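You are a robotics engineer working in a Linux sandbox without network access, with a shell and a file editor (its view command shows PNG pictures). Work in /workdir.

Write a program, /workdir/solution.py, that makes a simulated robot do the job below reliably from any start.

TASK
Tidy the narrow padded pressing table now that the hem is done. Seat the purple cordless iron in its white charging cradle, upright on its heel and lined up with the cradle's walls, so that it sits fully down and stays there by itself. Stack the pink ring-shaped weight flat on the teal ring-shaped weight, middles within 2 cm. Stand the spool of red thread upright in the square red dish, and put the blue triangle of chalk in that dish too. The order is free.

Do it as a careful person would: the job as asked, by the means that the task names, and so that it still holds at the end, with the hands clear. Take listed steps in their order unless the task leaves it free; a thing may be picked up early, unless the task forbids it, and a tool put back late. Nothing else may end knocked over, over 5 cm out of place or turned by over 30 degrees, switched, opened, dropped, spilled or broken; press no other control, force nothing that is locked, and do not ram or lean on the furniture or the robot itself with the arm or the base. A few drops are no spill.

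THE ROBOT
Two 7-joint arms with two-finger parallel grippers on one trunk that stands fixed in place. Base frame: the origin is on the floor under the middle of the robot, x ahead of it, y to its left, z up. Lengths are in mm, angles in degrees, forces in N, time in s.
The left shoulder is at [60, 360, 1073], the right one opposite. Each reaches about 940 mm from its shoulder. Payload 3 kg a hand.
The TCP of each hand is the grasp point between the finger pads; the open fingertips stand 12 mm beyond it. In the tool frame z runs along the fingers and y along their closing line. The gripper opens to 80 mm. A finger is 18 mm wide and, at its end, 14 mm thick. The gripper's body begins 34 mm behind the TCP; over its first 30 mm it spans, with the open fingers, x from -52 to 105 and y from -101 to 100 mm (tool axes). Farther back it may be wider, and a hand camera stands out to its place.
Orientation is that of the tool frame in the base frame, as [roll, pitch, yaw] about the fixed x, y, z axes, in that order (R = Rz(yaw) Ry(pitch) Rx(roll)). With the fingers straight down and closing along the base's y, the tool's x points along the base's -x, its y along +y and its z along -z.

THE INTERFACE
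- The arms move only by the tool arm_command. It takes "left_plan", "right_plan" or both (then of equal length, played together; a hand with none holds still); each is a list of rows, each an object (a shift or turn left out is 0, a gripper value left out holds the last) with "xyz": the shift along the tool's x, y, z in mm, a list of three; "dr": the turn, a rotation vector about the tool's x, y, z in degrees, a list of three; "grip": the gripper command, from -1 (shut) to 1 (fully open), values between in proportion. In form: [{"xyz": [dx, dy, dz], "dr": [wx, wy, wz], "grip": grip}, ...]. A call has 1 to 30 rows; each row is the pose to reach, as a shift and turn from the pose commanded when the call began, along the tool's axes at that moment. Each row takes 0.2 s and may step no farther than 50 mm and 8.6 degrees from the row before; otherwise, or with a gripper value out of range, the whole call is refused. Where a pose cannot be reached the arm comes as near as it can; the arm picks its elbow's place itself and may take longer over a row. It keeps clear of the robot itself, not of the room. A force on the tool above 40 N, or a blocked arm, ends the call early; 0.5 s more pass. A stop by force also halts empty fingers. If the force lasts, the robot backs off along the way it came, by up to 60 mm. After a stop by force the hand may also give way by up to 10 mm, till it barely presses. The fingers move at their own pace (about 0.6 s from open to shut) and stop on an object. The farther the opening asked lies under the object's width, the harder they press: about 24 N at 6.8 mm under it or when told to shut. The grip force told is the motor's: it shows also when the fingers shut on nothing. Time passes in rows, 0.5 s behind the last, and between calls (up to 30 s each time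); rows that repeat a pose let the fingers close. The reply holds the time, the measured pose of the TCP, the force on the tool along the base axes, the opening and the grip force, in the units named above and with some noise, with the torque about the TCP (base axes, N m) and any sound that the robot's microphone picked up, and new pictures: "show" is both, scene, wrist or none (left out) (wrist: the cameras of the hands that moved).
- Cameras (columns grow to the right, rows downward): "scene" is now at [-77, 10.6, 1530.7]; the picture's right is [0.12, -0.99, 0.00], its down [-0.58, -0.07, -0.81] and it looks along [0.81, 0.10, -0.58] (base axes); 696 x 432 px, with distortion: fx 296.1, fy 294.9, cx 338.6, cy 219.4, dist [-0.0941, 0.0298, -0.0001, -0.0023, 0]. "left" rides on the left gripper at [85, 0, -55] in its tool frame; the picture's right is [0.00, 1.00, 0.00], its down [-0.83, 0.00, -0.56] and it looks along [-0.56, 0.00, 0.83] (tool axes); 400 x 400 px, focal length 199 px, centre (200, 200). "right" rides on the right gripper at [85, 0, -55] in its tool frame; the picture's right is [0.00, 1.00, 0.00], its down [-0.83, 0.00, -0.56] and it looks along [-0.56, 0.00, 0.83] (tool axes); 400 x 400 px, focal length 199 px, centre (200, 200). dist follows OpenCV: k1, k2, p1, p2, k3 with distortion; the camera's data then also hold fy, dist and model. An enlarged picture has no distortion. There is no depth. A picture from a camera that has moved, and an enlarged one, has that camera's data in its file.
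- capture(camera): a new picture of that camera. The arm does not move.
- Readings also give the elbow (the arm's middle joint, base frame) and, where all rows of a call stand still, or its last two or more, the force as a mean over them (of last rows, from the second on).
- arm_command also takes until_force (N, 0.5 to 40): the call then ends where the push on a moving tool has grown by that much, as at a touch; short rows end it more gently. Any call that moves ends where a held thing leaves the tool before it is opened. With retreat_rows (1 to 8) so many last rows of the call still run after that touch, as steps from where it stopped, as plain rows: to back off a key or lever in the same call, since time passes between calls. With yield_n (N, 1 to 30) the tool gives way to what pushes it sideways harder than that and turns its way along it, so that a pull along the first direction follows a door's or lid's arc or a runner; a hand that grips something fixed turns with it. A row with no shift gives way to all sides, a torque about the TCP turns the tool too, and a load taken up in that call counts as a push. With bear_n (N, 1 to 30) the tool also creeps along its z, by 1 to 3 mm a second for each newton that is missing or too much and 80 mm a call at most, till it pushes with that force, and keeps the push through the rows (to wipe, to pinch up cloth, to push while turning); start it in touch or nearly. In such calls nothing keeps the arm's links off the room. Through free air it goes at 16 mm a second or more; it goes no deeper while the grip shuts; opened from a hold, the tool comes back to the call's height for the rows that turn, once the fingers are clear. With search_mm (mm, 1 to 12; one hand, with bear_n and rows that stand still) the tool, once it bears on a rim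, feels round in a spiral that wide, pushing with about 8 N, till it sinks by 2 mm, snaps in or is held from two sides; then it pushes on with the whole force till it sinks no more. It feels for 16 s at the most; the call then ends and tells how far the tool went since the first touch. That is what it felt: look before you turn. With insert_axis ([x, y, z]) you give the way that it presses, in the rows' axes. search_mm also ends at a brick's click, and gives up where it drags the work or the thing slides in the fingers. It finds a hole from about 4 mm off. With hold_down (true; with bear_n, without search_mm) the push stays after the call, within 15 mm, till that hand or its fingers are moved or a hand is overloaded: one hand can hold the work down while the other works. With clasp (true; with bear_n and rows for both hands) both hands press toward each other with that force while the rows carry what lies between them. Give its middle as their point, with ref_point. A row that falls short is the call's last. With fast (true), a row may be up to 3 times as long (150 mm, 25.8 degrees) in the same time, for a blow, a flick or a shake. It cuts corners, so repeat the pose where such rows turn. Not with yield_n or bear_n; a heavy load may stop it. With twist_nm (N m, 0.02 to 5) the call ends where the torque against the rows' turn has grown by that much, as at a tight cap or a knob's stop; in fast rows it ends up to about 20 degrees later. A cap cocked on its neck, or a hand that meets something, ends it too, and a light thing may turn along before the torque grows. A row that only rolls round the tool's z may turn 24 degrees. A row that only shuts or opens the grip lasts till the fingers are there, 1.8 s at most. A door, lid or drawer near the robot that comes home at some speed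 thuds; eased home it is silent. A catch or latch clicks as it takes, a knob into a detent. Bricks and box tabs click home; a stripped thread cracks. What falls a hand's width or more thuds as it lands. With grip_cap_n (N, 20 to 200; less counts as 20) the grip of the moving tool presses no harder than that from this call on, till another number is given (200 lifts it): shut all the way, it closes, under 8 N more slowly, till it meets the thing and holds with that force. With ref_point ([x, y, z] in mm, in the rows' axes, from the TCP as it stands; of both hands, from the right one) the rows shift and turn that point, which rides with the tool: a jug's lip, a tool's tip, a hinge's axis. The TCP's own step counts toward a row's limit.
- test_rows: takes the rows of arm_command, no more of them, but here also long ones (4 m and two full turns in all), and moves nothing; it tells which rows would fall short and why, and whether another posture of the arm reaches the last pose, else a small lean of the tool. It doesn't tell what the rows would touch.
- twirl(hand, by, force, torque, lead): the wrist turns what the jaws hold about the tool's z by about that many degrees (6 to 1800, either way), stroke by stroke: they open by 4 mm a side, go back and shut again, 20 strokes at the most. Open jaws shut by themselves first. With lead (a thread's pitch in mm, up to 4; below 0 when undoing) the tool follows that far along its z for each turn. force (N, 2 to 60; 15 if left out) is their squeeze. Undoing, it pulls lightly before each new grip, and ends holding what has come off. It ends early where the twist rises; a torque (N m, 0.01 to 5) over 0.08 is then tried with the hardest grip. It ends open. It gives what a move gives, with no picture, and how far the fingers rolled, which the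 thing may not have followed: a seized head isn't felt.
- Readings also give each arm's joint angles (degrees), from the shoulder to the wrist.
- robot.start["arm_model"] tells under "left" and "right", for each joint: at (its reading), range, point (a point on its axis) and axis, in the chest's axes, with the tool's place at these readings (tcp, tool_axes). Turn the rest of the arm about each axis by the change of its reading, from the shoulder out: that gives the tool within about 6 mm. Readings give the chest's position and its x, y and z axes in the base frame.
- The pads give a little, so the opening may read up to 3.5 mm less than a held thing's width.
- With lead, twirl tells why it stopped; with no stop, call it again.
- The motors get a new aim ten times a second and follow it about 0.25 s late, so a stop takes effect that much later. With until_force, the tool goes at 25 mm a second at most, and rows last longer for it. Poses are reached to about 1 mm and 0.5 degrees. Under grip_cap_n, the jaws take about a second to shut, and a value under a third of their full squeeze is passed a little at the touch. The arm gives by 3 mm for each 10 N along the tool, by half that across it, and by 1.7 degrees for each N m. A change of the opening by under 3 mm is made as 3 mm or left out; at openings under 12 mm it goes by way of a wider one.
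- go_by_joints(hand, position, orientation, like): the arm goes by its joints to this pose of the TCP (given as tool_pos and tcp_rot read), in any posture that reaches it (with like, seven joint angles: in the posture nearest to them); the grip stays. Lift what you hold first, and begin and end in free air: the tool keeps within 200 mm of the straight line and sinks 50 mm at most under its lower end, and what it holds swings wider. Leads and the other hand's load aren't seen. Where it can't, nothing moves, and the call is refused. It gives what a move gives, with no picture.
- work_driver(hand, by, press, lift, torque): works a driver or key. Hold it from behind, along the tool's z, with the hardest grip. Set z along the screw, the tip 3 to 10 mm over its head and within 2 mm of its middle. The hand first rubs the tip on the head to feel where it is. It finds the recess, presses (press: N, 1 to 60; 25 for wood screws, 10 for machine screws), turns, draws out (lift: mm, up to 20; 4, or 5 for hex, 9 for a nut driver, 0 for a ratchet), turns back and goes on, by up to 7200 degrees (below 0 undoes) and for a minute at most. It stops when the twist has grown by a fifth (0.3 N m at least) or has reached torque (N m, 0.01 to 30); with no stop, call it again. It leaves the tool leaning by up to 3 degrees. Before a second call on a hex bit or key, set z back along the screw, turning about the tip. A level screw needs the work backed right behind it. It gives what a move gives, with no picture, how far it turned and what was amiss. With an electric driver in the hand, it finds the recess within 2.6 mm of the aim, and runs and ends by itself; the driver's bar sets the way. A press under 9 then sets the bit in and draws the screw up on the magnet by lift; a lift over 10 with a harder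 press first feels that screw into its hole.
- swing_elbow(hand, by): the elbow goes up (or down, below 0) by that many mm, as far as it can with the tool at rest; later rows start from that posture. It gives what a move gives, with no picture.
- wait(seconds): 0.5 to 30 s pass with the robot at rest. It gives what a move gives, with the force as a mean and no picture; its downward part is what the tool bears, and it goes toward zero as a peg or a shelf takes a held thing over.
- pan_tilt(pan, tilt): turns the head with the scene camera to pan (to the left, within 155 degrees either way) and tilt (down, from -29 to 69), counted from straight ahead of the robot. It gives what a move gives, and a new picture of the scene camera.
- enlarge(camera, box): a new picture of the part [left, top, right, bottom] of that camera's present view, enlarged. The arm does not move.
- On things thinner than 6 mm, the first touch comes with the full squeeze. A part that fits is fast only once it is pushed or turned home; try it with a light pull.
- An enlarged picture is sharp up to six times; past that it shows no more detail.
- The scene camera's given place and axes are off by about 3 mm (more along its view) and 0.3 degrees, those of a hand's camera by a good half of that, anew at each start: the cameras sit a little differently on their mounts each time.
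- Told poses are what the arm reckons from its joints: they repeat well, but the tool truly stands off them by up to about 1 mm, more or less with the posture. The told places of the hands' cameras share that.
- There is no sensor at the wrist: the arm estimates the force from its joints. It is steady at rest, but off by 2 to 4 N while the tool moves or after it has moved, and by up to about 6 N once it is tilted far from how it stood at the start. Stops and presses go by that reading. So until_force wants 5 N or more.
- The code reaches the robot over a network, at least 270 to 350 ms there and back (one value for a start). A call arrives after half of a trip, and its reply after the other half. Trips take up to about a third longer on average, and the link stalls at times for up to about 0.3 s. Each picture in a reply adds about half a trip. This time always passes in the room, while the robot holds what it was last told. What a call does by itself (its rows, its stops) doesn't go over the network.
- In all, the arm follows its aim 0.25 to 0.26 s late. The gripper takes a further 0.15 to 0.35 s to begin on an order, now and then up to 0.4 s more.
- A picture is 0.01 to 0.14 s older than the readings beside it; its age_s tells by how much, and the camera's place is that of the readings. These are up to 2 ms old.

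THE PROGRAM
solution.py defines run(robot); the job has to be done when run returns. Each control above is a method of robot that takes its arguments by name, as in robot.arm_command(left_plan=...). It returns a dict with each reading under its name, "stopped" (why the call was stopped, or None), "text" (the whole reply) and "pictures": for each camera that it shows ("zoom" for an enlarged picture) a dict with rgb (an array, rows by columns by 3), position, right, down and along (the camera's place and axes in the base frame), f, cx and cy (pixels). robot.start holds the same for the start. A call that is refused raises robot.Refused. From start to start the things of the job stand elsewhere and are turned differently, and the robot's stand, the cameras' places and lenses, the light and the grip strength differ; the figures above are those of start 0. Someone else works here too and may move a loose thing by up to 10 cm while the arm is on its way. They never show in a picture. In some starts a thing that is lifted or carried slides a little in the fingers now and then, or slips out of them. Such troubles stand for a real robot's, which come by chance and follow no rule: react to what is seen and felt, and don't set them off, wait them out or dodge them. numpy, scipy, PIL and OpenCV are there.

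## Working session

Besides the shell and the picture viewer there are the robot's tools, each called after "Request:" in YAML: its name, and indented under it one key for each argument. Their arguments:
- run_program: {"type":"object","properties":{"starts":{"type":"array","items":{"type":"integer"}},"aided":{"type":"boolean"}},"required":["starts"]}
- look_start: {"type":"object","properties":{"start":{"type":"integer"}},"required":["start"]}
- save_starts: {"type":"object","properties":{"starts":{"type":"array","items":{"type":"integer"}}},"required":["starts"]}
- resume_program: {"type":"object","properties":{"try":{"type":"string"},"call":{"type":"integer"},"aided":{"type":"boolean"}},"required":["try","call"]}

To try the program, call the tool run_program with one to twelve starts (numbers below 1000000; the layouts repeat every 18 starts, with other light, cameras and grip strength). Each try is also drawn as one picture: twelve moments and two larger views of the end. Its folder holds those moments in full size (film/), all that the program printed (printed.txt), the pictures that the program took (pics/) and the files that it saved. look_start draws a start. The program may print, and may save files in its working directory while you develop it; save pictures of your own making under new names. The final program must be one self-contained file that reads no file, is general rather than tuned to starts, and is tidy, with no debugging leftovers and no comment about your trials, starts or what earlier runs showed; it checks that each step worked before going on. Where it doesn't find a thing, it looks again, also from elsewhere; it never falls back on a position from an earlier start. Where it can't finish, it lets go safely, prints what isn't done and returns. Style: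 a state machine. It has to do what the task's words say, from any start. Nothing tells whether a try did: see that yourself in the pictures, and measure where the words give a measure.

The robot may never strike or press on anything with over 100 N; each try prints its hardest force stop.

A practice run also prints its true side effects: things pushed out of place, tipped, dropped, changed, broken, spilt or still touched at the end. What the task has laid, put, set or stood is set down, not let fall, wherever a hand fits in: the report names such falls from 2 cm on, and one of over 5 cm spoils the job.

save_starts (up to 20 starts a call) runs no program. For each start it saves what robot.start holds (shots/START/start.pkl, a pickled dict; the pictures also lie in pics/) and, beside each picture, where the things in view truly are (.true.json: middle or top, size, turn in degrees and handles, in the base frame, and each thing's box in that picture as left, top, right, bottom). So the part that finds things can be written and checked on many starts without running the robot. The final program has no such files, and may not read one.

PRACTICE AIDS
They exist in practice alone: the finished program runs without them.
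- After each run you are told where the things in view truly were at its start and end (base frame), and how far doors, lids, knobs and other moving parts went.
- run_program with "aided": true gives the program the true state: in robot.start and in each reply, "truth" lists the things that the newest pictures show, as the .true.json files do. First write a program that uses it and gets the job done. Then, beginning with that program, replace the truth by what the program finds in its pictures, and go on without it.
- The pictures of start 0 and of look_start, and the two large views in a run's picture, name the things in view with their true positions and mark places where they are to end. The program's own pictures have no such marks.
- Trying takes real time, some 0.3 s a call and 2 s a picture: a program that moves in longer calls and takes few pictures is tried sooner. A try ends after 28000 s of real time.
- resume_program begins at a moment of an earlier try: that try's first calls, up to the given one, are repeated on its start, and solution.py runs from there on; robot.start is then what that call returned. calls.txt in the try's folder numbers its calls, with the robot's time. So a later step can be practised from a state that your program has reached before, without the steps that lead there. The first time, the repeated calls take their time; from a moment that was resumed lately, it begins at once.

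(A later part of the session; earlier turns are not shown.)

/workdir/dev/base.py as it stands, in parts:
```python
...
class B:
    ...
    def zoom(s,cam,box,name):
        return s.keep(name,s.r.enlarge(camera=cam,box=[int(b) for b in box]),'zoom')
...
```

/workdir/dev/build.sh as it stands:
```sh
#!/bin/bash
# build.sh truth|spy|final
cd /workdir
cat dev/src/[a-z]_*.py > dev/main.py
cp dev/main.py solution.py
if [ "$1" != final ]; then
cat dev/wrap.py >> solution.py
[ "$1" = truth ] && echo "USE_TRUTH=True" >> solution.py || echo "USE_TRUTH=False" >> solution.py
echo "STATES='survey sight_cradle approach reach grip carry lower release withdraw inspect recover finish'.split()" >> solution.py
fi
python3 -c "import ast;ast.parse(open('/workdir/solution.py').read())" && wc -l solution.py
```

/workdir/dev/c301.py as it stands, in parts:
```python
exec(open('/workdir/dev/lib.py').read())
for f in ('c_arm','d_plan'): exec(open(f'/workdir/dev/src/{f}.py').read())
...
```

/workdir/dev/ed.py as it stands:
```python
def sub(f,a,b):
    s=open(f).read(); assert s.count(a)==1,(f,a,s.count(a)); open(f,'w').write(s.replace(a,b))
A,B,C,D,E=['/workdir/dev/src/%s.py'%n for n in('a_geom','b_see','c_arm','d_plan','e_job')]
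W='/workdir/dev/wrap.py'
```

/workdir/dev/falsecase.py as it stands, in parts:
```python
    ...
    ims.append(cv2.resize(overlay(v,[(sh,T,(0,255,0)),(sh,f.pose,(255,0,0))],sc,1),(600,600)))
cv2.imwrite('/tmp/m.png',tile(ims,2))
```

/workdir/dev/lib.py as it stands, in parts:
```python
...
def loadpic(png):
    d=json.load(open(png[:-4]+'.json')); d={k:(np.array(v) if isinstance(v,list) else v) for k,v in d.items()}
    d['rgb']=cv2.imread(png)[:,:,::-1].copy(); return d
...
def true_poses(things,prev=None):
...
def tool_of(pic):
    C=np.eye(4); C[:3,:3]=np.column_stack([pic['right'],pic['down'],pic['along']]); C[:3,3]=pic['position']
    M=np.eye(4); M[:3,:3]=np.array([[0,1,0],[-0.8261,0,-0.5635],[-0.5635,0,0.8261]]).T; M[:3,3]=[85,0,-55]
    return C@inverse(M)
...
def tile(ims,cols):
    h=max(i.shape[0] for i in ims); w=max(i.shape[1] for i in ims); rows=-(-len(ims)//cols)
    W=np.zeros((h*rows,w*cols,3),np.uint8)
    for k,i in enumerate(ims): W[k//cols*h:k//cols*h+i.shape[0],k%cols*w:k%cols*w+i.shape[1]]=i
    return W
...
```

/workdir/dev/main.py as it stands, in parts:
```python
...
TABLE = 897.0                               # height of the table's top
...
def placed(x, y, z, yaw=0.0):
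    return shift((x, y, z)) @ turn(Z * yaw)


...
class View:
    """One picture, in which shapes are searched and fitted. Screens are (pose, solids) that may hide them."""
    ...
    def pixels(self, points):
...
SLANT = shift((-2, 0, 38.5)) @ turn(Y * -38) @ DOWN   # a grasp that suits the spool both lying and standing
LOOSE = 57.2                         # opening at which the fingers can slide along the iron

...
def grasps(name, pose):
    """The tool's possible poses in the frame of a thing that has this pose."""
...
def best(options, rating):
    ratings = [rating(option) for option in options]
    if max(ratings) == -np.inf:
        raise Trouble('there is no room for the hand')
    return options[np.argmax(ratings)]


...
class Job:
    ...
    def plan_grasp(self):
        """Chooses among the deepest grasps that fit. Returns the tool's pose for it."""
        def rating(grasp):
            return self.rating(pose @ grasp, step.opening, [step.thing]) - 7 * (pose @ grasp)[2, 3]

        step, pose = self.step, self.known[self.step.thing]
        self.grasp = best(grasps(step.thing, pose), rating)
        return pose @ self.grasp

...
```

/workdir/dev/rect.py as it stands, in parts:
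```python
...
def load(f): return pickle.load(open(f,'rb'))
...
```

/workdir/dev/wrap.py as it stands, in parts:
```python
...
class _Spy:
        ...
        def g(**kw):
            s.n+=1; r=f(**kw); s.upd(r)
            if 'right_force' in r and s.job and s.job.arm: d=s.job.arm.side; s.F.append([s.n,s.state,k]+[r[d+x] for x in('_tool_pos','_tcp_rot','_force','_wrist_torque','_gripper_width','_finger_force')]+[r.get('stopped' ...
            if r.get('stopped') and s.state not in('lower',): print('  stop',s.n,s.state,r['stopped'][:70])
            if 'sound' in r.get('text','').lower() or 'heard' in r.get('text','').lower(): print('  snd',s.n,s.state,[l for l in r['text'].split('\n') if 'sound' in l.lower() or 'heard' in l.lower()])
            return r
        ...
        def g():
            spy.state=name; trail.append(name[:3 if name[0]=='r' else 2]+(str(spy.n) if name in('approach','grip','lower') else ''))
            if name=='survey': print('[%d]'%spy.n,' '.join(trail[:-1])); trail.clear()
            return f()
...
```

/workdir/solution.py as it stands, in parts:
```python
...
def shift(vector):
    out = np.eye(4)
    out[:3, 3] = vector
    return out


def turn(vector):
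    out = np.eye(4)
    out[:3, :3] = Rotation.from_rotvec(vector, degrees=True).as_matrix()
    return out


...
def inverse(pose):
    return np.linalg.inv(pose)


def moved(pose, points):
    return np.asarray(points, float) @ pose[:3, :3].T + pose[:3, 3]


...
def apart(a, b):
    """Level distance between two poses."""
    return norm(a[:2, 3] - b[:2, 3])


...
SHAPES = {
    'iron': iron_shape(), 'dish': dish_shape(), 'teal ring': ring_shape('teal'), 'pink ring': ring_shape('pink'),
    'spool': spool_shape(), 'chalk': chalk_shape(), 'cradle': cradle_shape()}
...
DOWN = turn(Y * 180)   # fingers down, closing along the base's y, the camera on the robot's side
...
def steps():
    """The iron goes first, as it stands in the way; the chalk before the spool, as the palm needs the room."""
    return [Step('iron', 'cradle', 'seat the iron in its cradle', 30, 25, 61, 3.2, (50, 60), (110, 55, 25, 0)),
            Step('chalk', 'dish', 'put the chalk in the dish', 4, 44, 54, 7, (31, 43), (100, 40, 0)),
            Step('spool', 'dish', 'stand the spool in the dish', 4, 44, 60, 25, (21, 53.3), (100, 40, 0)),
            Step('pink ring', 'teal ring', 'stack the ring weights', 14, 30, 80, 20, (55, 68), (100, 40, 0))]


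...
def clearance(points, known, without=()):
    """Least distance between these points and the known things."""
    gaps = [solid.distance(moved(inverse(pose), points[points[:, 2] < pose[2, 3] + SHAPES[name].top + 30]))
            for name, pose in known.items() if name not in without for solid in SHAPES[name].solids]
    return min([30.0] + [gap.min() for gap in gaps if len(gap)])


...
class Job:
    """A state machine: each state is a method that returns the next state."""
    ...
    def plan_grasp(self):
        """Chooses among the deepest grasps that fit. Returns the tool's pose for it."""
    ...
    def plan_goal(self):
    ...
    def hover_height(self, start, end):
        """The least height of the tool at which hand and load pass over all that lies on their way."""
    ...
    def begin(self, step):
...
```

View /workdir/runs/033_start314/film.png

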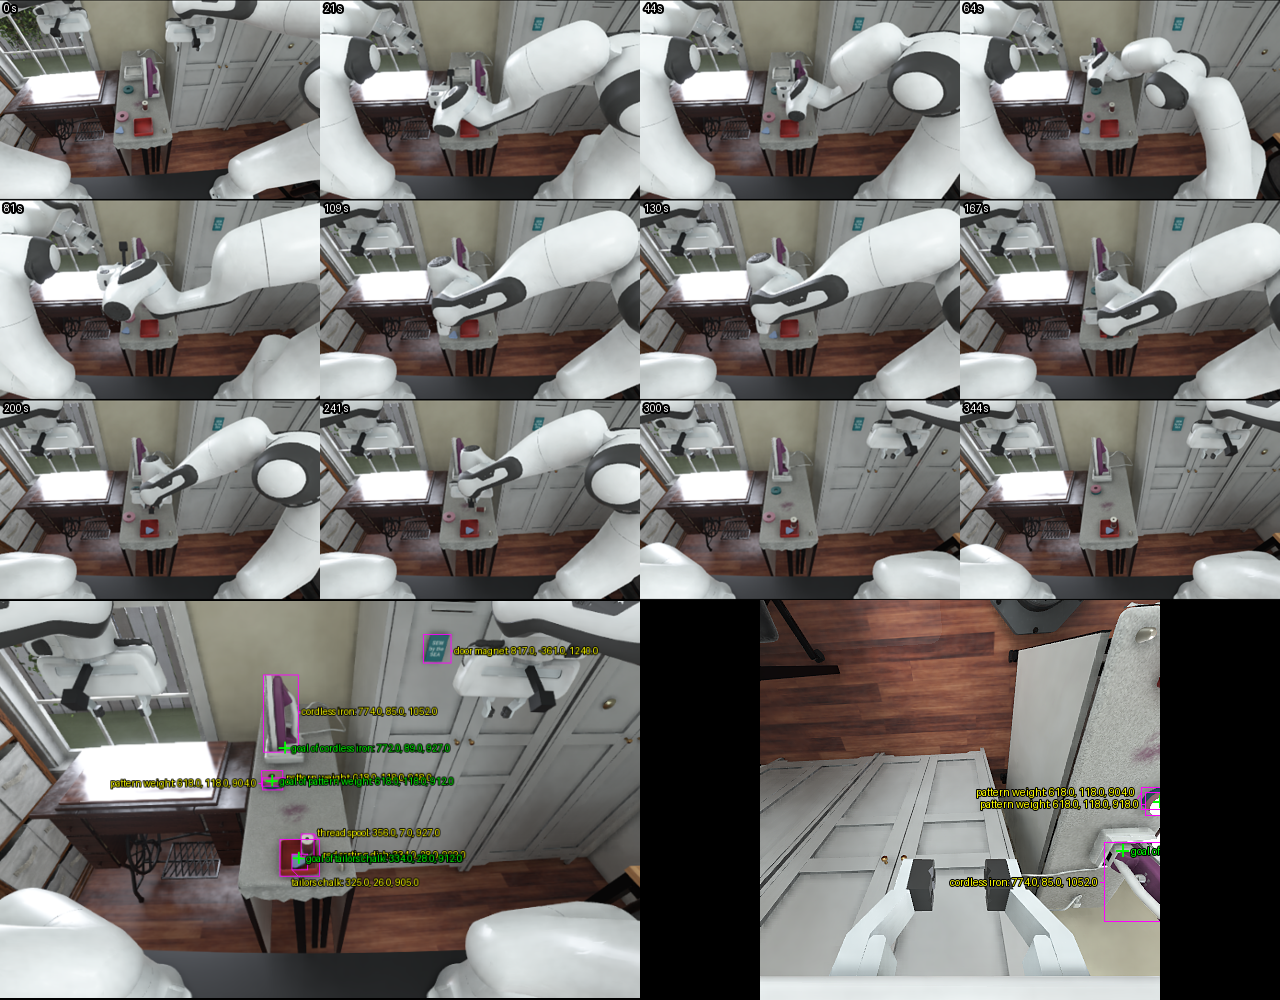

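```bash
cd /workdir/dev; cat > z.py <<'E'
exec(open('/workdir/dev/lib.py').read())
ims=[]
for run in sys.argv[1:]:
    for f in sorted(glob.glob(f'/workdir/runs/{run}/pics/*zoom.png')):
        p=loadpic(f)
        if p['position'][2]>1450:
            v=View(p); px=v.pixels(np.array([(x,y,TABLE) for x in (260,660) for y in (-110,190)])); a=px.min(0).astype(int).clip(0); b=px.max(0).astype(int)
            im=cv2.resize(p['rgb'][a[1]:b[1],a[0]:b[0],::-1],(260,280)); cv2.putText(im,run[-3:]+' '+f[-12:-9],(4,16),0,0.55,(0,255,255),2); ims.append(im)
cv2.imwrite('/tmp/m.png',tile(ims,5)); print(len(ims))
E
OMP_NUM_THREADS=1 python3 z.py 033_start314 033_start322 032_start303
```

```text
20
```

View /tmp/m.png

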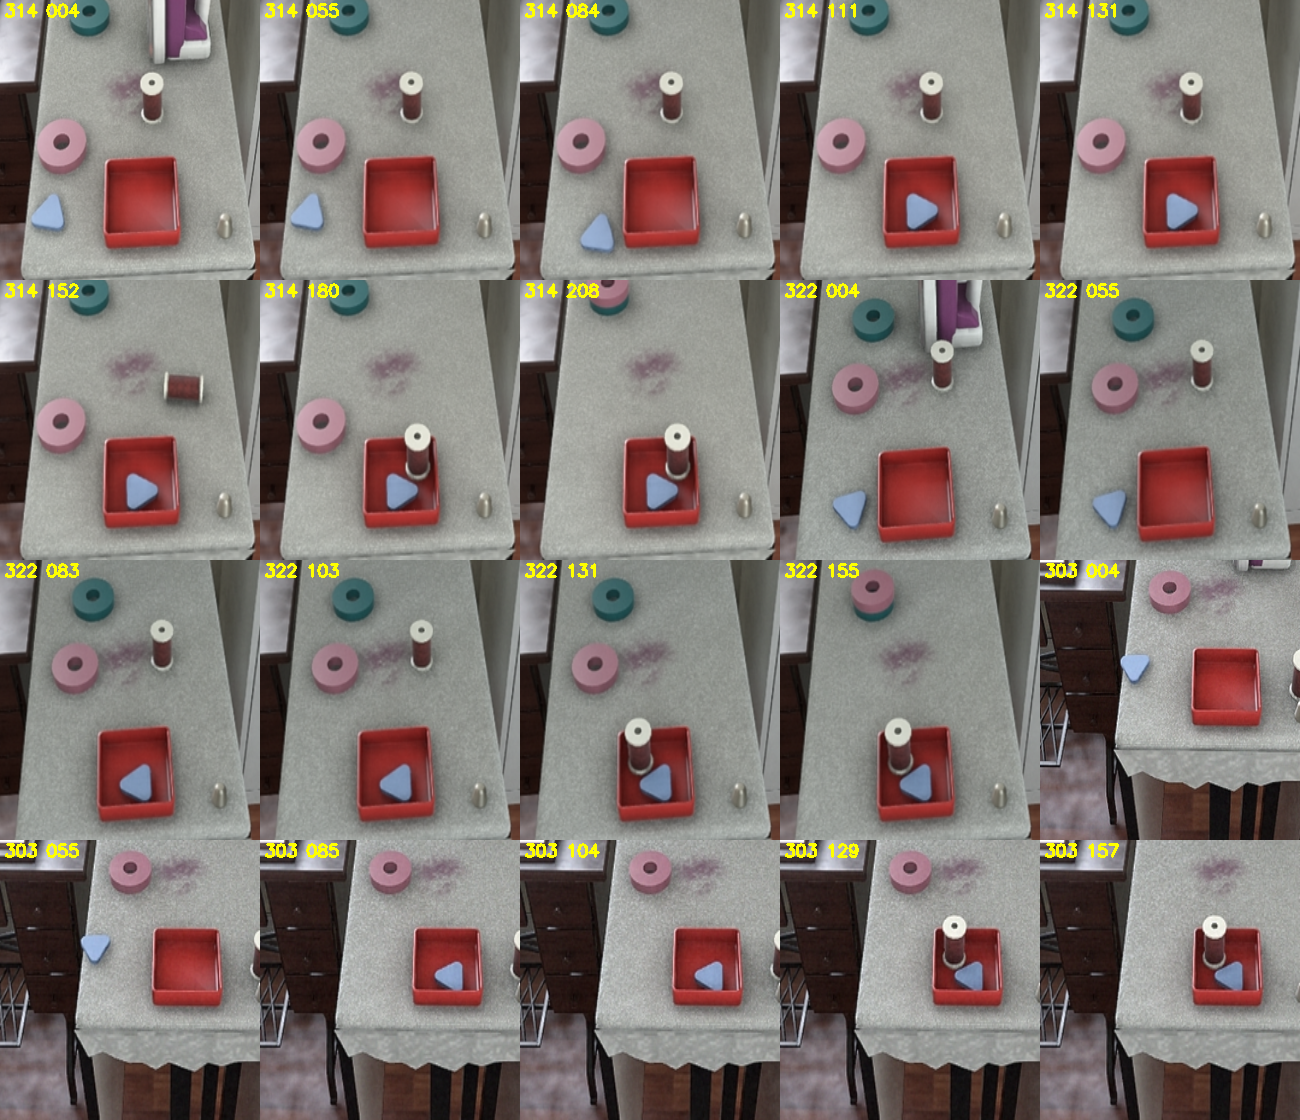

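Request:
run_program:
  starts: [324,325,326,327,328,329]

```text
start 324: the program ran to its end; ended at 290 s after 138 calls; force stops 0; side effects: none; picture: runs/034_start324/film.png
truly, at the start (base frame, mm): cordless iron middle [677.0, -66.0, 1022.0], turned -91.0 degrees; iron charging base top [879.0, 33.0, 927.0], turned -91.0 degrees; pattern weight middle [561.0, 80.0, 904.0], turned -91.0 degrees; pattern weight middle [712.0, 105.0, 904.0], turned 83.0 degrees; thread spool middle [599.0, -84.0, 923.0], turned 6.0 degrees; red sorting dish middle [434.0, 25.0, 909.0], turned 125.0 degrees; tailors chalk middle [547.0, -8.0, 901.0], turned -161.0 degrees; cordless iron heat dial middle [677.0, -80.0, 982.0], turned to 0.0 degrees (shut 0.0, open 180.0); thimble middle [406.0, -96.0, 909.0], turned -91.0 degrees
truly, at the end (base frame, mm): cordless iron middle [879.0, 30.0, 1052.0], turned -92.0 degrees; iron charging base top [880.0, 33.0, 927.0], turned -91.0 degrees; pattern weight middle [711.0, 104.0, 918.0], turned -91.0 degrees; pattern weight middle [712.0, 105.0, 904.0], turned 83.0 degrees; thread spool middle [428.0, 0.0, 927.0], turned 5.0 degrees; red sorting dish middle [434.0, 25.0, 909.0], turned 125.0 degrees; tailors chalk middle [437.0, 37.0, 905.0], turned -116.0 degrees; thimble middle [406.0, -96.0, 909.0], turned -91.0 degrees
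truly, parts that move: cordless iron heat dial turns from 0 (shut) to 180 (open) degrees: 0 at the start, 0 to 0 on the way, 0 at the end; left leaf's pull-out prop slides from 0 (shut) to 160 (open) mm: 0 at the start, 0 to 0 on the way, 0 at the end; right leaf's pull-out prop slides from 0 (shut) to 160 (open) mm: 0 at the start, 0 to 0 on the way, 0 at the end; right table leaf turns from 0 (shut) to 90 (open) degrees: -0 at the start, -0 to -0 on the way, -0 at the end; left table leaf turns from 0 (shut) to 90 (open) degrees: -0 at the start, -0 to -0 on the way, -0 at the end; treadle top right drawer slides from 0 (shut) to 240 (open) mm: 0 at the start, 0 to 0 on the way, 0 at the end
approach: there is no room for the hand
approach: there is no room for the hand
approach: there is no room for the hand
approach: there is no room for the hand
All done.

start 325: the program ran to its end; ended at 230 s after 112 calls; force stops 0; side effects: none; picture: runs/034_start325/film.png
truly, at the start (base frame, mm): cordless iron middle [592.0, -23.0, 1022.0], turned -86.0 degrees; iron charging base top [785.0, 94.0, 927.0], turned -86.0 degrees; pattern weight middle [484.0, 106.0, 904.0], turned 171.0 degrees; pattern weight middle [701.0, -34.0, 904.0], turned 93.0 degrees; thread spool middle [495.0, -23.0, 923.0], turned 137.0 degrees; red sorting dish middle [399.0, -25.0, 909.0], turned -164.0 degrees; tailors chalk middle [378.0, 121.0, 901.0], turned -4.0 degrees; cordless iron heat dial middle [593.0, -37.0, 982.0], turned to 0.0 degrees (shut 0.0, open 180.0); thimble middle [325.0, -77.0, 909.0], turned -86.0 degrees; iron charging base middle [785.0, 94.0, 919.0], turned -86.0 degrees
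truly, at the end (base frame, mm): cordless iron middle [782.0, 91.0, 1052.0], turned -88.0 degrees; iron charging base top [785.0, 94.0, 927.0], turned -86.0 degrees; pattern weight middle [701.0, -34.0, 918.0], turned 171.0 degrees; pattern weight middle [701.0, -34.0, 904.0], turned 93.0 degrees; thread spool middle [411.0, -3.0, 927.0], turned 133.0 degrees; red sorting dish middle [400.0, -25.0, 909.0], turned -164.0 degrees; tailors chalk middle [387.0, -29.0, 905.0], turned 16.0 degrees; door magnet middle [837.0, -356.0, 1240.0], turned -86.0 degrees
truly, parts that move: cordless iron heat dial turns from 0 (shut) to 180 (open) degrees: 0 at the start, 0 to 0 on the way, 0 at the end; left leaf's pull-out prop slides from 0 (shut) to 160 (open) mm: 0 at the start, 0 to 0 on the way, 0 at the end; right leaf's pull-out prop slides from 0 (shut) to 160 (open) mm: 0 at the start, 0 to 0 on the way, 0 at the end; left table leaf turns from 0 (shut) to 90 (open) degrees: -0 at the start, -0 to -0 on the way, -0 at the end; right table leaf turns from 0 (shut) to 90 (open) degrees: -0 at the start, -0 to -0 on the way, -0 at the end; left locker left door turns from 0 (shut) to 100 (open) degrees: 0 at the start, 0 to 0 on the way, 0 at the end
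All done.

start 326: the program ran to its end; ended at 225 s after 112 calls; force stops 0; side effects: none; picture: runs/034_start326/film.png
truly, at the start (base frame, mm): cordless iron middle [566.0, -158.0, 1022.0], turned -95.0 degrees; iron charging base top [775.0, -73.0, 927.0], turned -95.0 degrees; pattern weight middle [609.0, -13.0, 904.0], turned 164.0 degrees; pattern weight middle [435.0, -81.0, 904.0], turned -99.0 degrees; thread spool middle [420.0, -15.0, 923.0], turned -100.0 degrees; red sorting dish middle [310.0, -90.0, 909.0], turned 75.0 degrees; tailors chalk middle [422.0, 47.0, 901.0], turned -104.0 degrees; cordless iron heat dial middle [565.0, -173.0, 982.0], turned to 0.0 degrees (shut 0.0, open 180.0); door magnet middle [757.0, -525.0, 1240.0], turned -95.0 degrees; thimble middle [294.0, -171.0, 909.0], turned -95.0 degrees; iron charging base middle [775.0, -73.0, 919.0], turned -95.0 degrees
truly, at the end (base frame, mm): cordless iron middle [773.0, -77.0, 1052.0], turned -97.0 degrees; iron charging base top [775.0, -73.0, 927.0], turned -95.0 degrees; pattern weight middle [435.0, -81.0, 918.0], turned 161.0 degrees; pattern weight middle [435.0, -81.0, 904.0], turned -99.0 degrees; thread spool middle [322.0, -115.0, 927.0], turned -121.0 degrees; red sorting dish middle [310.0, -90.0, 909.0], turned 75.0 degrees; tailors chalk middle [311.0, -77.0, 905.0], turned 13.0 degrees; thimble middle [294.0, -171.0, 909.0], turned -95.0 degrees
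truly, parts that move: cordless iron heat dial turns from 0 (shut) to 180 (open) degrees: 0 at the start, 0 to 0 on the way, 0 at the end; left leaf's pull-out prop slides from 0 (shut) to 160 (open) mm: 0 at the start, 0 to 0 on the way, 0 at the end; right leaf's pull-out prop slides from 0 (shut) to 160 (open) mm: 0 at the start, 0 to 0 on the way, 0 at the end; treadle top right drawer slides from 0 (shut) to 240 (open) mm: 0 at the start, 0 to 0 on the way, 0 at the end; left table leaf turns from 0 (shut) to 90 (open) degrees: -0 at the start, -0 to -0 on the way, -0 at the end; right table leaf turns from 0 (shut) to 90 (open) degrees: -0 at the start, -0 to -0 on the way, -0 at the end
All done.

start 327: the program ran to its end; ended at 332 s after 165 calls; force stops 0; side effects: none; picture: runs/034_start327/film.png
truly, at the start (base frame, mm): cordless iron middle [594.0, -89.0, 1022.0], turned -89.0 degrees; iron charging base top [791.0, 19.0, 927.0], turned -89.0 degrees; pattern weight middle [500.0, 85.0, 904.0], turned -25.0 degrees; pattern weight middle [614.0, 31.0, 904.0], turned -178.0 degrees; thread spool middle [433.0, -68.0, 923.0], turned 56.0 degrees; red sorting dish middle [325.0, -29.0, 909.0], turned 101.0 degrees; tailors chalk middle [346.0, 95.0, 901.0], turned -17.0 degrees; cordless iron heat dial middle [594.0, -104.0, 982.0], turned to 0.0 degrees (shut 0.0, open 180.0); thimble middle [325.0, -133.0, 909.0], turned -89.0 degrees; iron charging base middle [791.0, 19.0, 919.0], turned -89.0 degrees
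truly, at the end (base frame, mm): cordless iron middle [790.0, 17.0, 1052.0], turned -89.0 degrees; iron charging base top [791.0, 19.0, 927.0], turned -89.0 degrees; pattern weight middle [615.0, 31.0, 918.0], turned -18.0 degrees; pattern weight middle [614.0, 31.0, 904.0], turned -178.0 degrees; thread spool middle [341.0, -8.0, 927.0], turned 61.0 degrees; red sorting dish middle [326.0, -29.0, 909.0], turned 101.0 degrees; tailors chalk middle [315.0, -30.0, 905.0], turned 11.0 degrees; door magnet middle [826.0, -432.0, 1240.0], turned -89.0 degrees; thimble middle [325.0, -133.0, 909.0], turned -89.0 degrees
truly, parts that move: cordless iron heat dial turns from 0 (shut) to 180 (open) degrees: 0 at the start, 0 to 0 on the way, 0 at the end; left leaf's pull-out prop slides from 0 (shut) to 160 (open) mm: 0 at the start, 0 to 0 on the way, 0 at the end; right leaf's pull-out prop slides from 0 (shut) to 160 (open) mm: 0 at the start, 0 to 0 on the way, 0 at the end; left table leaf turns from 0 (shut) to 90 (open) degrees: -0 at the start, -0 to -0 on the way, -0 at the end; treadle top right drawer slides from 0 (shut) to 240 (open) mm: 0 at the start, 0 to 0 on the way, 0 at the end; right table leaf turns from 0 (shut) to 90 (open) degrees: -0 at the start, -0 to -0 on the way, -0 at the end
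carry: no good hold on the pink ring (opening 49 mm)
carry: no good hold on the pink ring (opening 32 mm)
carry: no good hold on the pink ring (opening 49 mm)
All done.

start 328: the program ran to its end; ended at 231 s after 121 calls; force stops 0; side effects: none; picture: runs/034_start328/film.png
truly, at the start (base frame, mm): cordless iron middle [539.0, -66.0, 1022.0], turned -92.0 degrees; iron charging base top [742.0, 31.0, 927.0], turned -92.0 degrees; pattern weight middle [464.0, 93.0, 904.0], turned 82.0 degrees; pattern weight middle [596.0, 108.0, 904.0], turned 127.0 degrees; thread spool middle [459.0, -84.0, 923.0], turned -150.0 degrees; red sorting dish middle [301.0, 5.0, 909.0], turned -92.0 degrees; tailors chalk middle [282.0, 99.0, 901.0], turned -116.0 degrees; cordless iron heat dial middle [538.0, -80.0, 982.0], turned to 0.0 degrees (shut 0.0, open 180.0); door magnet middle [751.0, -421.0, 1240.0], turned -92.0 degrees; iron charging base middle [742.0, 31.0, 919.0], turned -92.0 degrees
truly, at the end (base frame, mm): cordless iron middle [742.0, 26.0, 1052.0], turned -92.0 degrees; iron charging base top [742.0, 31.0, 927.0], turned -92.0 degrees; pattern weight middle [599.0, 107.0, 918.0], turned 82.0 degrees; pattern weight middle [596.0, 108.0, 904.0], turned 127.0 degrees; thread spool middle [319.0, -14.0, 927.0], turned -152.0 degrees; red sorting dish middle [301.0, 5.0, 909.0], turned -92.0 degrees; tailors chalk middle [289.0, 5.0, 905.0], turned 178.0 degrees; door magnet middle [751.0, -421.0, 1240.0], turned -92.0 degrees
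truly, parts that move: cordless iron heat dial turns from 0 (shut) to 180 (open) degrees: 0 at the start, 0 to 0 on the way, 0 at the end; left leaf's pull-out prop slides from 0 (shut) to 160 (open) mm: 0 at the start, 0 to 0 on the way, 0 at the end; right leaf's pull-out prop slides from 0 (shut) to 160 (open) mm: 0 at the start, 0 to 0 on the way, 0 at the end; right table leaf turns from 0 (shut) to 90 (open) degrees: -0 at the start, -0 to -0 on the way, -0 at the end; left locker left door turns from 0 (shut) to 100 (open) degrees: 0 at the start, 0 to 0 on the way, 0 at the end; left table leaf turns from 0 (shut) to 90 (open) degrees: -0 at the start, -0 to -0 on the way, -0 at the end; treadle top right drawer slides from 0 (shut) to 240 (open) mm: 0 at the start, 0 to 0 on the way, 0 at the end
All done.

start 329: the program ran to its end; ended at 221 s after 109 calls; force stops 0; side effects: none; picture: runs/034_start329/film.png
truly, at the start (base frame, mm): cordless iron middle [606.0, -5.0, 1022.0], turned -87.0 degrees; iron charging base top [799.0, 110.0, 927.0], turned -87.0 degrees; pattern weight middle [452.0, 153.0, 904.0], turned -160.0 degrees; pattern weight middle [665.0, 119.0, 904.0], turned 146.0 degrees; thread spool middle [503.0, -43.0, 923.0], turned 55.0 degrees; red sorting dish middle [408.0, 26.0, 909.0], turned 87.0 degrees; tailors chalk middle [346.0, 123.0, 901.0], turned -26.0 degrees; cordless iron heat dial middle [607.0, -20.0, 982.0], turned to 0.0 degrees (shut 0.0, open 180.0); thimble middle [339.0, -58.0, 909.0], turned -87.0 degrees; iron charging base middle [799.0, 110.0, 919.0], turned -87.0 degrees
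truly, at the end (base frame, mm): cordless iron middle [800.0, 105.0, 1052.0], turned -86.0 degrees; iron charging base top [799.0, 110.0, 927.0], turned -87.0 degrees; pattern weight middle [668.0, 118.0, 918.0], turned -179.0 degrees; pattern weight middle [665.0, 119.0, 904.0], turned 146.0 degrees; thread spool middle [426.0, 42.0, 927.0], turned 52.0 degrees; red sorting dish middle [408.0, 26.0, 909.0], turned 87.0 degrees; tailors chalk middle [394.0, 25.0, 905.0], turned -3.0 degrees; door magnet middle [850.0, -340.0, 1240.0], turned -87.0 degrees
truly, parts that move: cordless iron heat dial turns from 0 (shut) to 180 (open) degrees: 0 at the start, 0 to 0 on the way, 0 at the end; right leaf's pull-out prop slides from 0 (shut) to 160 (open) mm: 0 at the start, 0 to 0 on the way, 0 at the end; left table leaf turns from 0 (shut) to 90 (open) degrees: -0 at the start, -0 to -0 on the way, -0 at the end; treadle top right drawer slides from 0 (shut) to 240 (open) mm: 0 at the start, 0 to 0 on the way, 0 at the end; right table leaf turns from 0 (shut) to 90 (open) degrees: -0 at the start, -0 to -0 on the way, -0 at the end
All done.
```

```bash
cd /workdir; cmp solution.py runs/033_start323/solution.py && echo same; grep -n -i -E "open\(|truth|pickle|imwrite|imread|debug|trial|sleep" solution.py; grep -n "print(" solution.py; awk 'length>120' solution.py | wc -l
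```

```text
same
855:                print(f'{state.__name__}: {trouble}')
1028:            print(f'survey: cannot see the {step.base if step.thing in seen else step.thing}')
1202:        print('Not done: ' + '; '.join(undone) if undone else 'All done.')
0
```

```bash
cd /workdir/dev; sed -i 's/for x in (260,660) for y in (-110,190)/for x in (300,900) for y in (-160,190)/' z.py; OMP_NUM_THREADS=1 python3 z.py 034_start324 034_start327
```

```text
17
```

View /tmp/m.png

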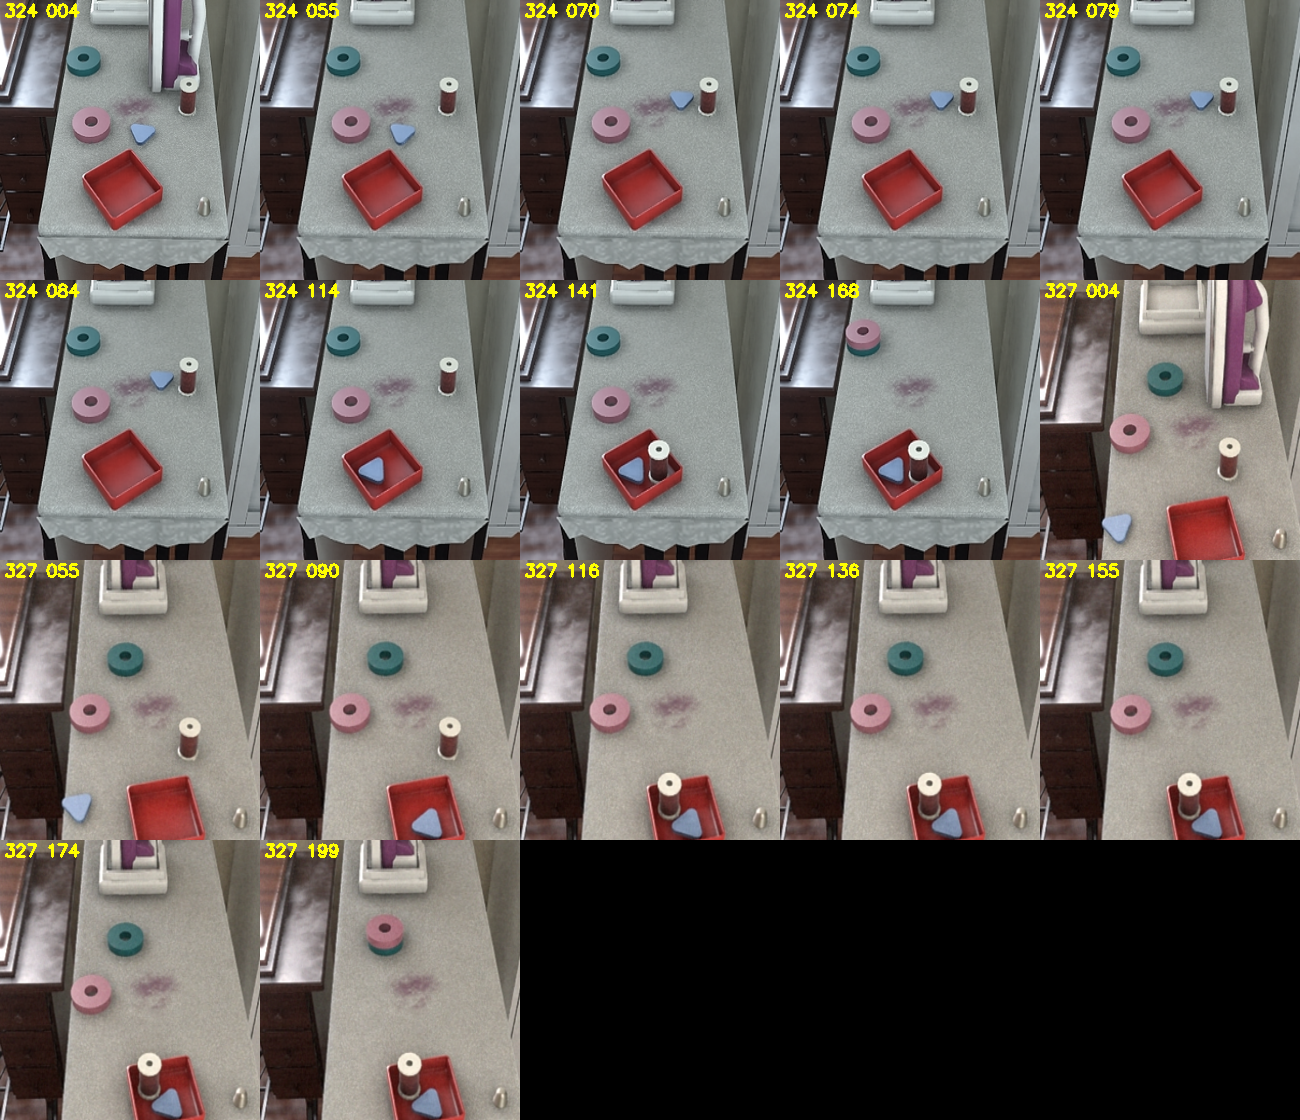

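```bash
cd /workdir/runs; ls 034_start324/pics | grep png | tr '\n' ' '; echo; ls 034_start327/pics | grep png | tail -42 | tr '\n' ' '
```

```text
000_left.png 000_right.png 000_scene.png 003_scene.png 004_zoom.png 010_zoom.png 011_zoom.png 015_right.png 019_zoom.png 022_zoom.png 024_zoom.png 029_zoom.png 032_zoom.png 034_zoom.png 037_zoom.png 041_zoom.png 049_right.png 055_zoom.png 059_right.png 063_right.png 065_right.png 067_right.png 070_zoom.png 071_right.png 073_right.png 074_zoom.png 076_right.png 078_right.png 079_zoom.png 081_right.png 083_right.png 084_zoom.png 088_left.png 092_left.png 095_left.png 097_left.png 099_left.png 102_left.png 104_left.png 108_left.png 111_left.png 114_zoom.png 117_right.png 121_right.png 123_right.png 125_right.png 127_right.png 130_right.png 132_right.png 135_right.png 139_right.png 141_zoom.png 145_left.png 148_left.png 150_left.png 152_left.png 155_left.png 157_left.png 159_left.png 162_left.png 166_left.png 168_zoom.png 
075_right.png 077_right.png 080_right.png 084_right.png 087_right.png 090_zoom.png 093_left.png 097_left.png 099_left.png 102_left.png 104_left.png 106_left.png 110_left.png 114_left.png 116_zoom.png 120_left.png 123_left.png 126_left.png 128_left.png 133_left.png 136_zoom.png 139_left.png 143_left.png 145_left.png 147_left.png 153_left.png 155_zoom.png 159_left.png 162_left.png 164_left.png 167_left.png 172_left.png 174_zoom.png 178_left.png 181_left.png 183_left.png 185_left.png 188_left.png 190_left.png 193_left.png 196_left.png 199_zoom.png 
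```

```bash
cd /workdir/dev; cp ../solution.py final_v2.py; rm -rf src_bak6; cp -r src src_bak6; cat > mc.py <<'E'
exec(open('/workdir/dev/lib.py').read())
for f in ('c_arm','d_plan','e_job'): exec(open(f'/workdir/dev/src/{f}.py').read())
import collections
class FA(Arm):
    tool=None; width=80
    def __init__(s,sg): s.sign=sg; s.shoulder=shift((60,360*sg,1073)); s.home=shift((430,360*sg,1250))@DOWN; s.tool=s.home
W={'chalk':36,'spool':25,'pink ring':61}
def attempt(j,step):
    j.begin(step); a=j.arm; a.tool=a.home; n=step.thing; keep=j.known[n]
    try:
        why='grasp'; a.tool=j.plan_grasp(); a.width=W[n]; j.origin=j.known.pop(n); j.held=inverse(a.tool)@j.origin
        why='goal'; j.plan_goal(); why='way'; j.hover_height(a.tool,j.goal@inverse(j.held)); j.known[n]=j.goal; return None
    except Trouble: j.known[n]=keep; return why
rng=np.random.default_rng(1); N=int(sys.argv[1]); C=collections.Counter(); bad=[]
for s in range(100,118):
    d=json.load(open(glob.glob(f'/workdir/shots/{s}/pics/*scene*.true.json')[0])); T=true_poses(d if isinstance(d,list) else d['things'])
    F=T['cradle']@turn(Z*90)@shift((0,-24,0)); T['iron']=T['cradle']@shift((3,0,30))
    for mv,at in (('chalk',1),('dish',1),('spool',2),('pink ring',3),('teal ring',3)):
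        if len(sys.argv)>2 and mv not in sys.argv[2:]: continue
        j=Job.__new__(Job); j.arms=[FA(-1),FA(1)]; j.known=dict(T); S=steps()
        for st in S[1:at]: assert attempt(j,st) is None
        K0=dict(j.known)
        for k in range(N):
            while True:
                a=rng.uniform(0,7); P=shift(rng.uniform(40,100)*np.array([np.cos(a),np.sin(a),0]))@K0[mv]@turn(Z*rng.uniform(-25,25)); pts=moved(P,SHAPES[mv].points); l=moved(inverse(F),pts)
                if np.abs(l[:,1]).max()<145 and l[:,0].min()>-540 and clearance(pts,K0,[mv])>8 and (mv=='dish' or apart(P,K0['dish'])>50) and all(apart(P,K0[o])>30 for o in K0 if o!=mv) and not(mv=='dish' and min(apart(P,K0[o]) for o in('chalk','spool'))<50): break
            j.known=dict(K0); j.known[mv]=P; st=steps()[at]; w=attempt(j,st); C[mv,'n']+=1
            if w:
                C[mv,'first '+w]+=1; st.attempts=4; w=attempt(j,st)
                if w: C[mv,'FAIL '+w]+=1; bad.append((s,mv,w,P[:2,3].round().tolist(),min((round(clearance(pts,{o:K0[o]})),o) for o in K0 if o!=mv)))
print(sorted(C.items())); print(bad[:40])
E
time OMP_NUM_THREADS=1 python3 mc.py 8
```

```text
[(('chalk', 'FAIL grasp'), 3), (('chalk', 'first goal'), 1), (('chalk', 'first grasp'), 3), (('chalk', 'n'), 144), (('dish', 'FAIL grasp'), 2), (('dish', 'first goal'), 3), (('dish', 'first grasp'), 2), (('dish', 'n'), 144), (('pink ring', 'n'), 144), (('spool', 'n'), 144), (('teal ring', 'FAIL goal'), 2), (('teal ring', 'first goal'), 2), (('teal ring', 'n'), 144)]
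[(100, 'chalk', 'grasp', [392.0, 109.0], (11, 'pink ring')), (102, 'chalk', 'grasp', [463.0, 33.0], (14, 'pink ring')), (102, 'dish', 'grasp', [363.0, -40.0], (10, 'chalk')), (105, 'teal ring', 'goal', [773.0, -23.0], (8, 'cradle')), (108, 'dish', 'grasp', [481.0, -50.0], (17, 'chalk')), (109, 'teal ring', 'goal', [769.0, -18.0], (14, 'cradle')), (116, 'chalk', 'grasp', [334.0, 98.0], (9, 'dish'))]
real	2m1.874s
user	2m1.215s
sys	0m0.579s
```

```bash
cd /workdir/dev; cat > gaps.py <<'E'
exec(open('/workdir/dev/lib.py').read())
for f in ('c_arm','d_plan'): exec(open(f'/workdir/dev/src/{f}.py').read())
import collections
G=collections.defaultdict(list); n=0
for f in sorted(glob.glob('/workdir/runs/*/log.json')):
    L=json.load(open(f)); n+=1
    for a,b in zip(L,L[1:]):
        for k in a.get('T',{}):
            A,B=np.array(a['T'][k]),np.array(b['T'][k])
            if apart(A,B)>20 and abs(A[2,3]-897)<2 and abs(B[2,3]-897)<2 and a.get('held') is None and b.get('held') is None and a['state'] in('approach','reach','survey','sight_cradle'):
                K={o:np.array(v) for o,v in b['T'].items() if o!=k}
                G[k].append(round(clearance(moved(B,SHAPES[k].points),K)))
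print(n,{k:sorted(v) for k,v in G.items()})
E
OMP_NUM_THREADS=1 python3 gaps.py
```

```text
102 {'chalk': [8, 11, 14, 18, 21, 21, 23, 27, 30, 30, 30, 30, 30, 30, 30, 30], 'spool': [17, 23, 30, 30, 30, 30, 30, 30], 'pink ring': [21, 30, 30, 30, 30], 'iron': [30], 'dish': [21, 22], 'teal ring': [30]}
```

```bash
cd /workdir/dev; sed -i 's/clearance(pts,K0,\[mv\])>8 and/GAP>clearance(pts,K0,[mv])>7 and/; s/^rng=/GAP=float(os.environ.get("GAP",99)); rng=/' mc.py; GAP=18 OMP_NUM_THREADS=1 python3 mc.py 8 chalk | cut -c1-300; python3 - <<'E'
exec(open('/workdir/dev/ed.py').read())
sub(E,'''        self.grasp = best(grasps(step.thing, pose), rating)
''','''        options = grasps(step.thing, pose)
        if step.thing == 'chalk' and max(map(rating, options)) == -np.inf:
            options = [grasp @ offset for grasp in options for offset in ASKEW]
        self.grasp = best(options, rating)
''')
sub(D,'''LOOSE = 57.2 ''','''ASKEW = [placed(x, 0, 0, yaw) for x in (-4, 4) for yaw in (-10, 0, 10)]   # offsets for chalk that is hemmed in
LOOSE = 57.2 ''')
E
GAP=18 OMP_NUM_THREADS=1 python3 mc.py 8 chalk
```

```text
[(('chalk', 'FAIL grasp'), 9), (('chalk', 'first grasp'), 10), (('chalk', 'n'), 144)]
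[(100, 'chalk', 'grasp', [392.0, 109.0], (11, 'pink ring')), (102, 'chalk', 'grasp', [463.0, 33.0], (14, 'pink ring')), (102, 'chalk', 'grasp', [477.0, -5.0], (8, 'spool')), (104, 'chalk', 'grasp', [404.0, 26.0], (8, 'dish')), (104, 'chalk', 'grasp', [402.0, 40.0], (15, 'dish')), (109, 'chalk', 'gra
[(('chalk', 'FAIL grasp'), 1), (('chalk', 'first grasp'), 3), (('chalk', 'n'), 144)]
[(100, 'chalk', 'grasp', [392.0, 109.0], (11, 'pink ring'))]
```

```bash
cd /workdir; dev/build.sh spy; cat >> solution.py <<'E'
ONLY=('chalk',)
_g=grasps; _r=run
def run(robot):
    global grasps
    k=(0,2,3,5)[int(robot.start['pictures']['scene']['f']*100)%4]; print('askew',k)
    grasps=lambda n,p:[g@ASKEW[k] for g in _g(n,p)]
    _r(robot)
E
```

```text
1341 solution.py
```

Request:
run_program:
  starts: [10,14,4,7]
  aided: true

```text
start 10: the program ran to its end; ended at 68 s after 32 calls; force stops 0; side effects: none; picture: runs/035_start10/film.png
truly, at the start (base frame, mm): cordless iron middle [588.0, -18.0, 1022.0], turned -85.0 degrees; iron charging base top [779.0, 102.0, 927.0], turned -85.0 degrees; pattern weight middle [457.0, 115.0, 904.0], turned -85.0 degrees; pattern weight middle [548.0, 94.0, 904.0], turned 166.0 degrees; thread spool middle [462.0, 30.0, 923.0], turned -33.0 degrees; red sorting dish middle [344.0, 26.0, 909.0], turned -85.0 degrees; tailors chalk middle [354.0, 148.0, 901.0], turned 23.0 degrees; cordless iron heat dial middle [589.0, -32.0, 982.0], turned to 0.0 degrees (shut 0.0, open 180.0); door magnet middle [839.0, -347.0, 1240.0], turned -85.0 degrees; iron charging base middle [779.0, 102.0, 919.0], turned -85.0 degrees; thimble middle [322.0, -77.0, 909.0], turned -85.0 degrees
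truly, at the end (base frame, mm): cordless iron middle [588.0, -18.0, 1022.0], turned -85.0 degrees; iron charging base top [779.0, 102.0, 927.0], turned -85.0 degrees; pattern weight middle [457.0, 115.0, 904.0], turned -85.0 degrees; pattern weight middle [548.0, 94.0, 904.0], turned 166.0 degrees; thread spool middle [462.0, 30.0, 923.0], turned -33.0 degrees; red sorting dish middle [344.0, 25.0, 909.0], turned -85.0 degrees; tailors chalk middle [348.0, 28.0, 905.0], turned 71.0 degrees; door magnet middle [839.0, -347.0, 1240.0], turned -85.0 degrees
truly, parts that move: cordless iron heat dial turns from 0 (shut) to 180 (open) degrees: 0 at the start, 0 to 0 on the way, 0 at the end
askew 3
[0] 
  ## moved chalk [354.0, 148.0, 901.0] 23.0 -> [325.0, 138.0, 901.0] 27.0 tilt 0 in reach
[30] ap4 rea ap11 rea gr18 ca ca ca lo24 rel wi in
All done.
spool tilt 0 calls 32 time 67.4 cpu 12

start 14: the program ran to its end; ended at 61 s after 28 calls; force stops 0; side effects: none; picture: runs/035_start14/film.png
truly, at the start (base frame, mm): cordless iron middle [571.0, -88.0, 1022.0], turned -93.0 degrees; iron charging base top [776.0, 4.0, 927.0], turned -93.0 degrees; pattern weight middle [495.0, 79.0, 904.0], turned -174.0 degrees; pattern weight middle [652.0, 84.0, 904.0], turned -36.0 degrees; thread spool middle [435.0, -64.0, 923.0], turned 53.0 degrees; red sorting dish middle [342.0, -17.0, 909.0], turned -155.0 degrees; tailors chalk middle [343.0, 88.0, 901.0], turned -93.0 degrees; cordless iron heat dial middle [570.0, -103.0, 982.0], turned to 0.0 degrees (shut 0.0, open 180.0); door magnet middle [775.0, -449.0, 1240.0], turned -93.0 degrees; iron charging base middle [776.0, 4.0, 919.0], turned -93.0 degrees
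truly, at the end (base frame, mm): cordless iron middle [571.0, -88.0, 1022.0], turned -93.0 degrees; iron charging base top [776.0, 4.0, 927.0], turned -93.0 degrees; pattern weight middle [495.0, 79.0, 904.0], turned -174.0 degrees; pattern weight middle [652.0, 84.0, 904.0], turned -36.0 degrees; thread spool middle [435.0, -64.0, 923.0], turned 53.0 degrees; red sorting dish middle [342.0, -16.0, 909.0], turned -155.0 degrees; tailors chalk middle [330.0, -23.0, 905.0], turned -155.0 degrees; door magnet middle [775.0, -449.0, 1240.0], turned -93.0 degrees; cordless iron heat dial middle [570.0, -103.0, 982.0], turned to 0.0 degrees (shut 0.0, open 180.0); thimble middle [299.0, -110.0, 909.0], turned -93.0 degrees
truly, parts that move: cordless iron heat dial turns from 0 (shut) to 180 (open) degrees: 0 at the start, 0 to 0 on the way, 0 at the end
askew 0
[0] 
[26] ap4 rea gr12 ca ca ca ca lo20 rel wi in
All done.
spool tilt 0 calls 28 time 60.0 cpu 11

start 4: the program ran to its end; ended at 71 s after 36 calls; force stops 0; side effects: none; picture: runs/035_start4/film.png
truly, at the start (base frame, mm): cordless iron middle [539.0, -66.0, 1022.0], turned -92.0 degrees; iron charging base top [742.0, 31.0, 927.0], turned -92.0 degrees; pattern weight middle [464.0, 93.0, 904.0], turned 82.0 degrees; pattern weight middle [596.0, 108.0, 904.0], turned 126.0 degrees; thread spool middle [459.0, -84.0, 923.0], turned -150.0 degrees; red sorting dish middle [301.0, 5.0, 909.0], turned -92.0 degrees; tailors chalk middle [282.0, 99.0, 901.0], turned -116.0 degrees; door magnet middle [751.0, -422.0, 1240.0], turned -92.0 degrees; cordless iron heat dial middle [538.0, -81.0, 982.0], turned to 0.0 degrees (shut 0.0, open 180.0); iron charging base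 middle [742.0, 31.0, 919.0], turned -92.0 degrees
truly, at the end (base frame, mm): cordless iron middle [539.0, -66.0, 1022.0], turned -92.0 degrees; iron charging base top [742.0, 31.0, 927.0], turned -92.0 degrees; pattern weight middle [464.0, 93.0, 904.0], turned 82.0 degrees; pattern weight middle [596.0, 108.0, 904.0], turned 126.0 degrees; thread spool middle [459.0, -84.0, 923.0], turned -150.0 degrees; red sorting dish middle [301.0, 5.0, 909.0], turned -92.0 degrees; tailors chalk middle [289.0, 4.0, 905.0], turned 178.0 degrees; door magnet middle [751.0, -422.0, 1240.0], turned -92.0 degrees; cordless iron heat dial middle [538.0, -81.0, 982.0], turned to 0.0 degrees (shut 0.0, open 180.0)
truly, parts that move: cordless iron heat dial turns from 0 (shut) to 180 (open) degrees: 0 at the start, 0 to 0 on the way, 0 at the end
askew 3
[0] 
  ## moved chalk [282.0, 99.0, 901.0] -116.0 -> [350.0, 87.0, 901.0] -116.0 tilt 0 in reach
[34] ap4 rea ap11 rea gr18 ca ca ca ca ca lo28 rel wi in
All done.
spool tilt 0 calls 36 time 70.9 cpu 13

start 7: the program ran to its end; ended at 54 s after 26 calls; force stops 0; side effects: none; picture: runs/035_start7/film.png
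truly, at the start (base frame, mm): cordless iron middle [546.0, -78.0, 1022.0], turned -87.0 degrees; iron charging base top [740.0, 35.0, 927.0], turned -87.0 degrees; pattern weight middle [410.0, -17.0, 904.0], turned -25.0 degrees; pattern weight middle [599.0, 101.0, 904.0], turned -43.0 degrees; thread spool middle [448.0, -126.0, 923.0], turned -170.0 degrees; red sorting dish middle [289.0, -22.0, 909.0], turned 28.0 degrees; tailors chalk middle [264.0, 72.0, 901.0], turned -178.0 degrees; cordless iron heat dial middle [546.0, -93.0, 982.0], turned to 0.0 degrees (shut 0.0, open 180.0); thimble middle [278.0, -129.0, 909.0], turned -87.0 degrees; iron charging base middle [740.0, 35.0, 919.0], turned -87.0 degrees
truly, at the end (base frame, mm): cordless iron middle [546.0, -78.0, 1022.0], turned -87.0 degrees; iron charging base top [740.0, 35.0, 927.0], turned -87.0 degrees; pattern weight middle [410.0, -17.0, 904.0], turned -25.0 degrees; pattern weight middle [599.0, 101.0, 904.0], turned -43.0 degrees; thread spool middle [448.0, -126.0, 923.0], turned -170.0 degrees; red sorting dish middle [290.0, -22.0, 909.0], turned 28.0 degrees; tailors chalk middle [278.0, -34.0, 905.0], turned 149.0 degrees; door magnet middle [787.0, -415.0, 1240.0], turned -87.0 degrees; cordless iron heat dial middle [546.0, -93.0, 982.0], turned to 0.0 degrees (shut 0.0, open 180.0); thimble middle [278.0, -129.0, 909.0], turned -87.0 degrees
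truly, parts that move: cordless iron heat dial turns from 0 (shut) to 180 (open) degrees: 0 at the start, 0 to 0 on the way, 0 at the end
askew 0
[0] 
[24] ap4 rea gr12 ca ca ca lo18 rel wi in
All done.
spool tilt 0 calls 26 time 53.7 cpu 10
```

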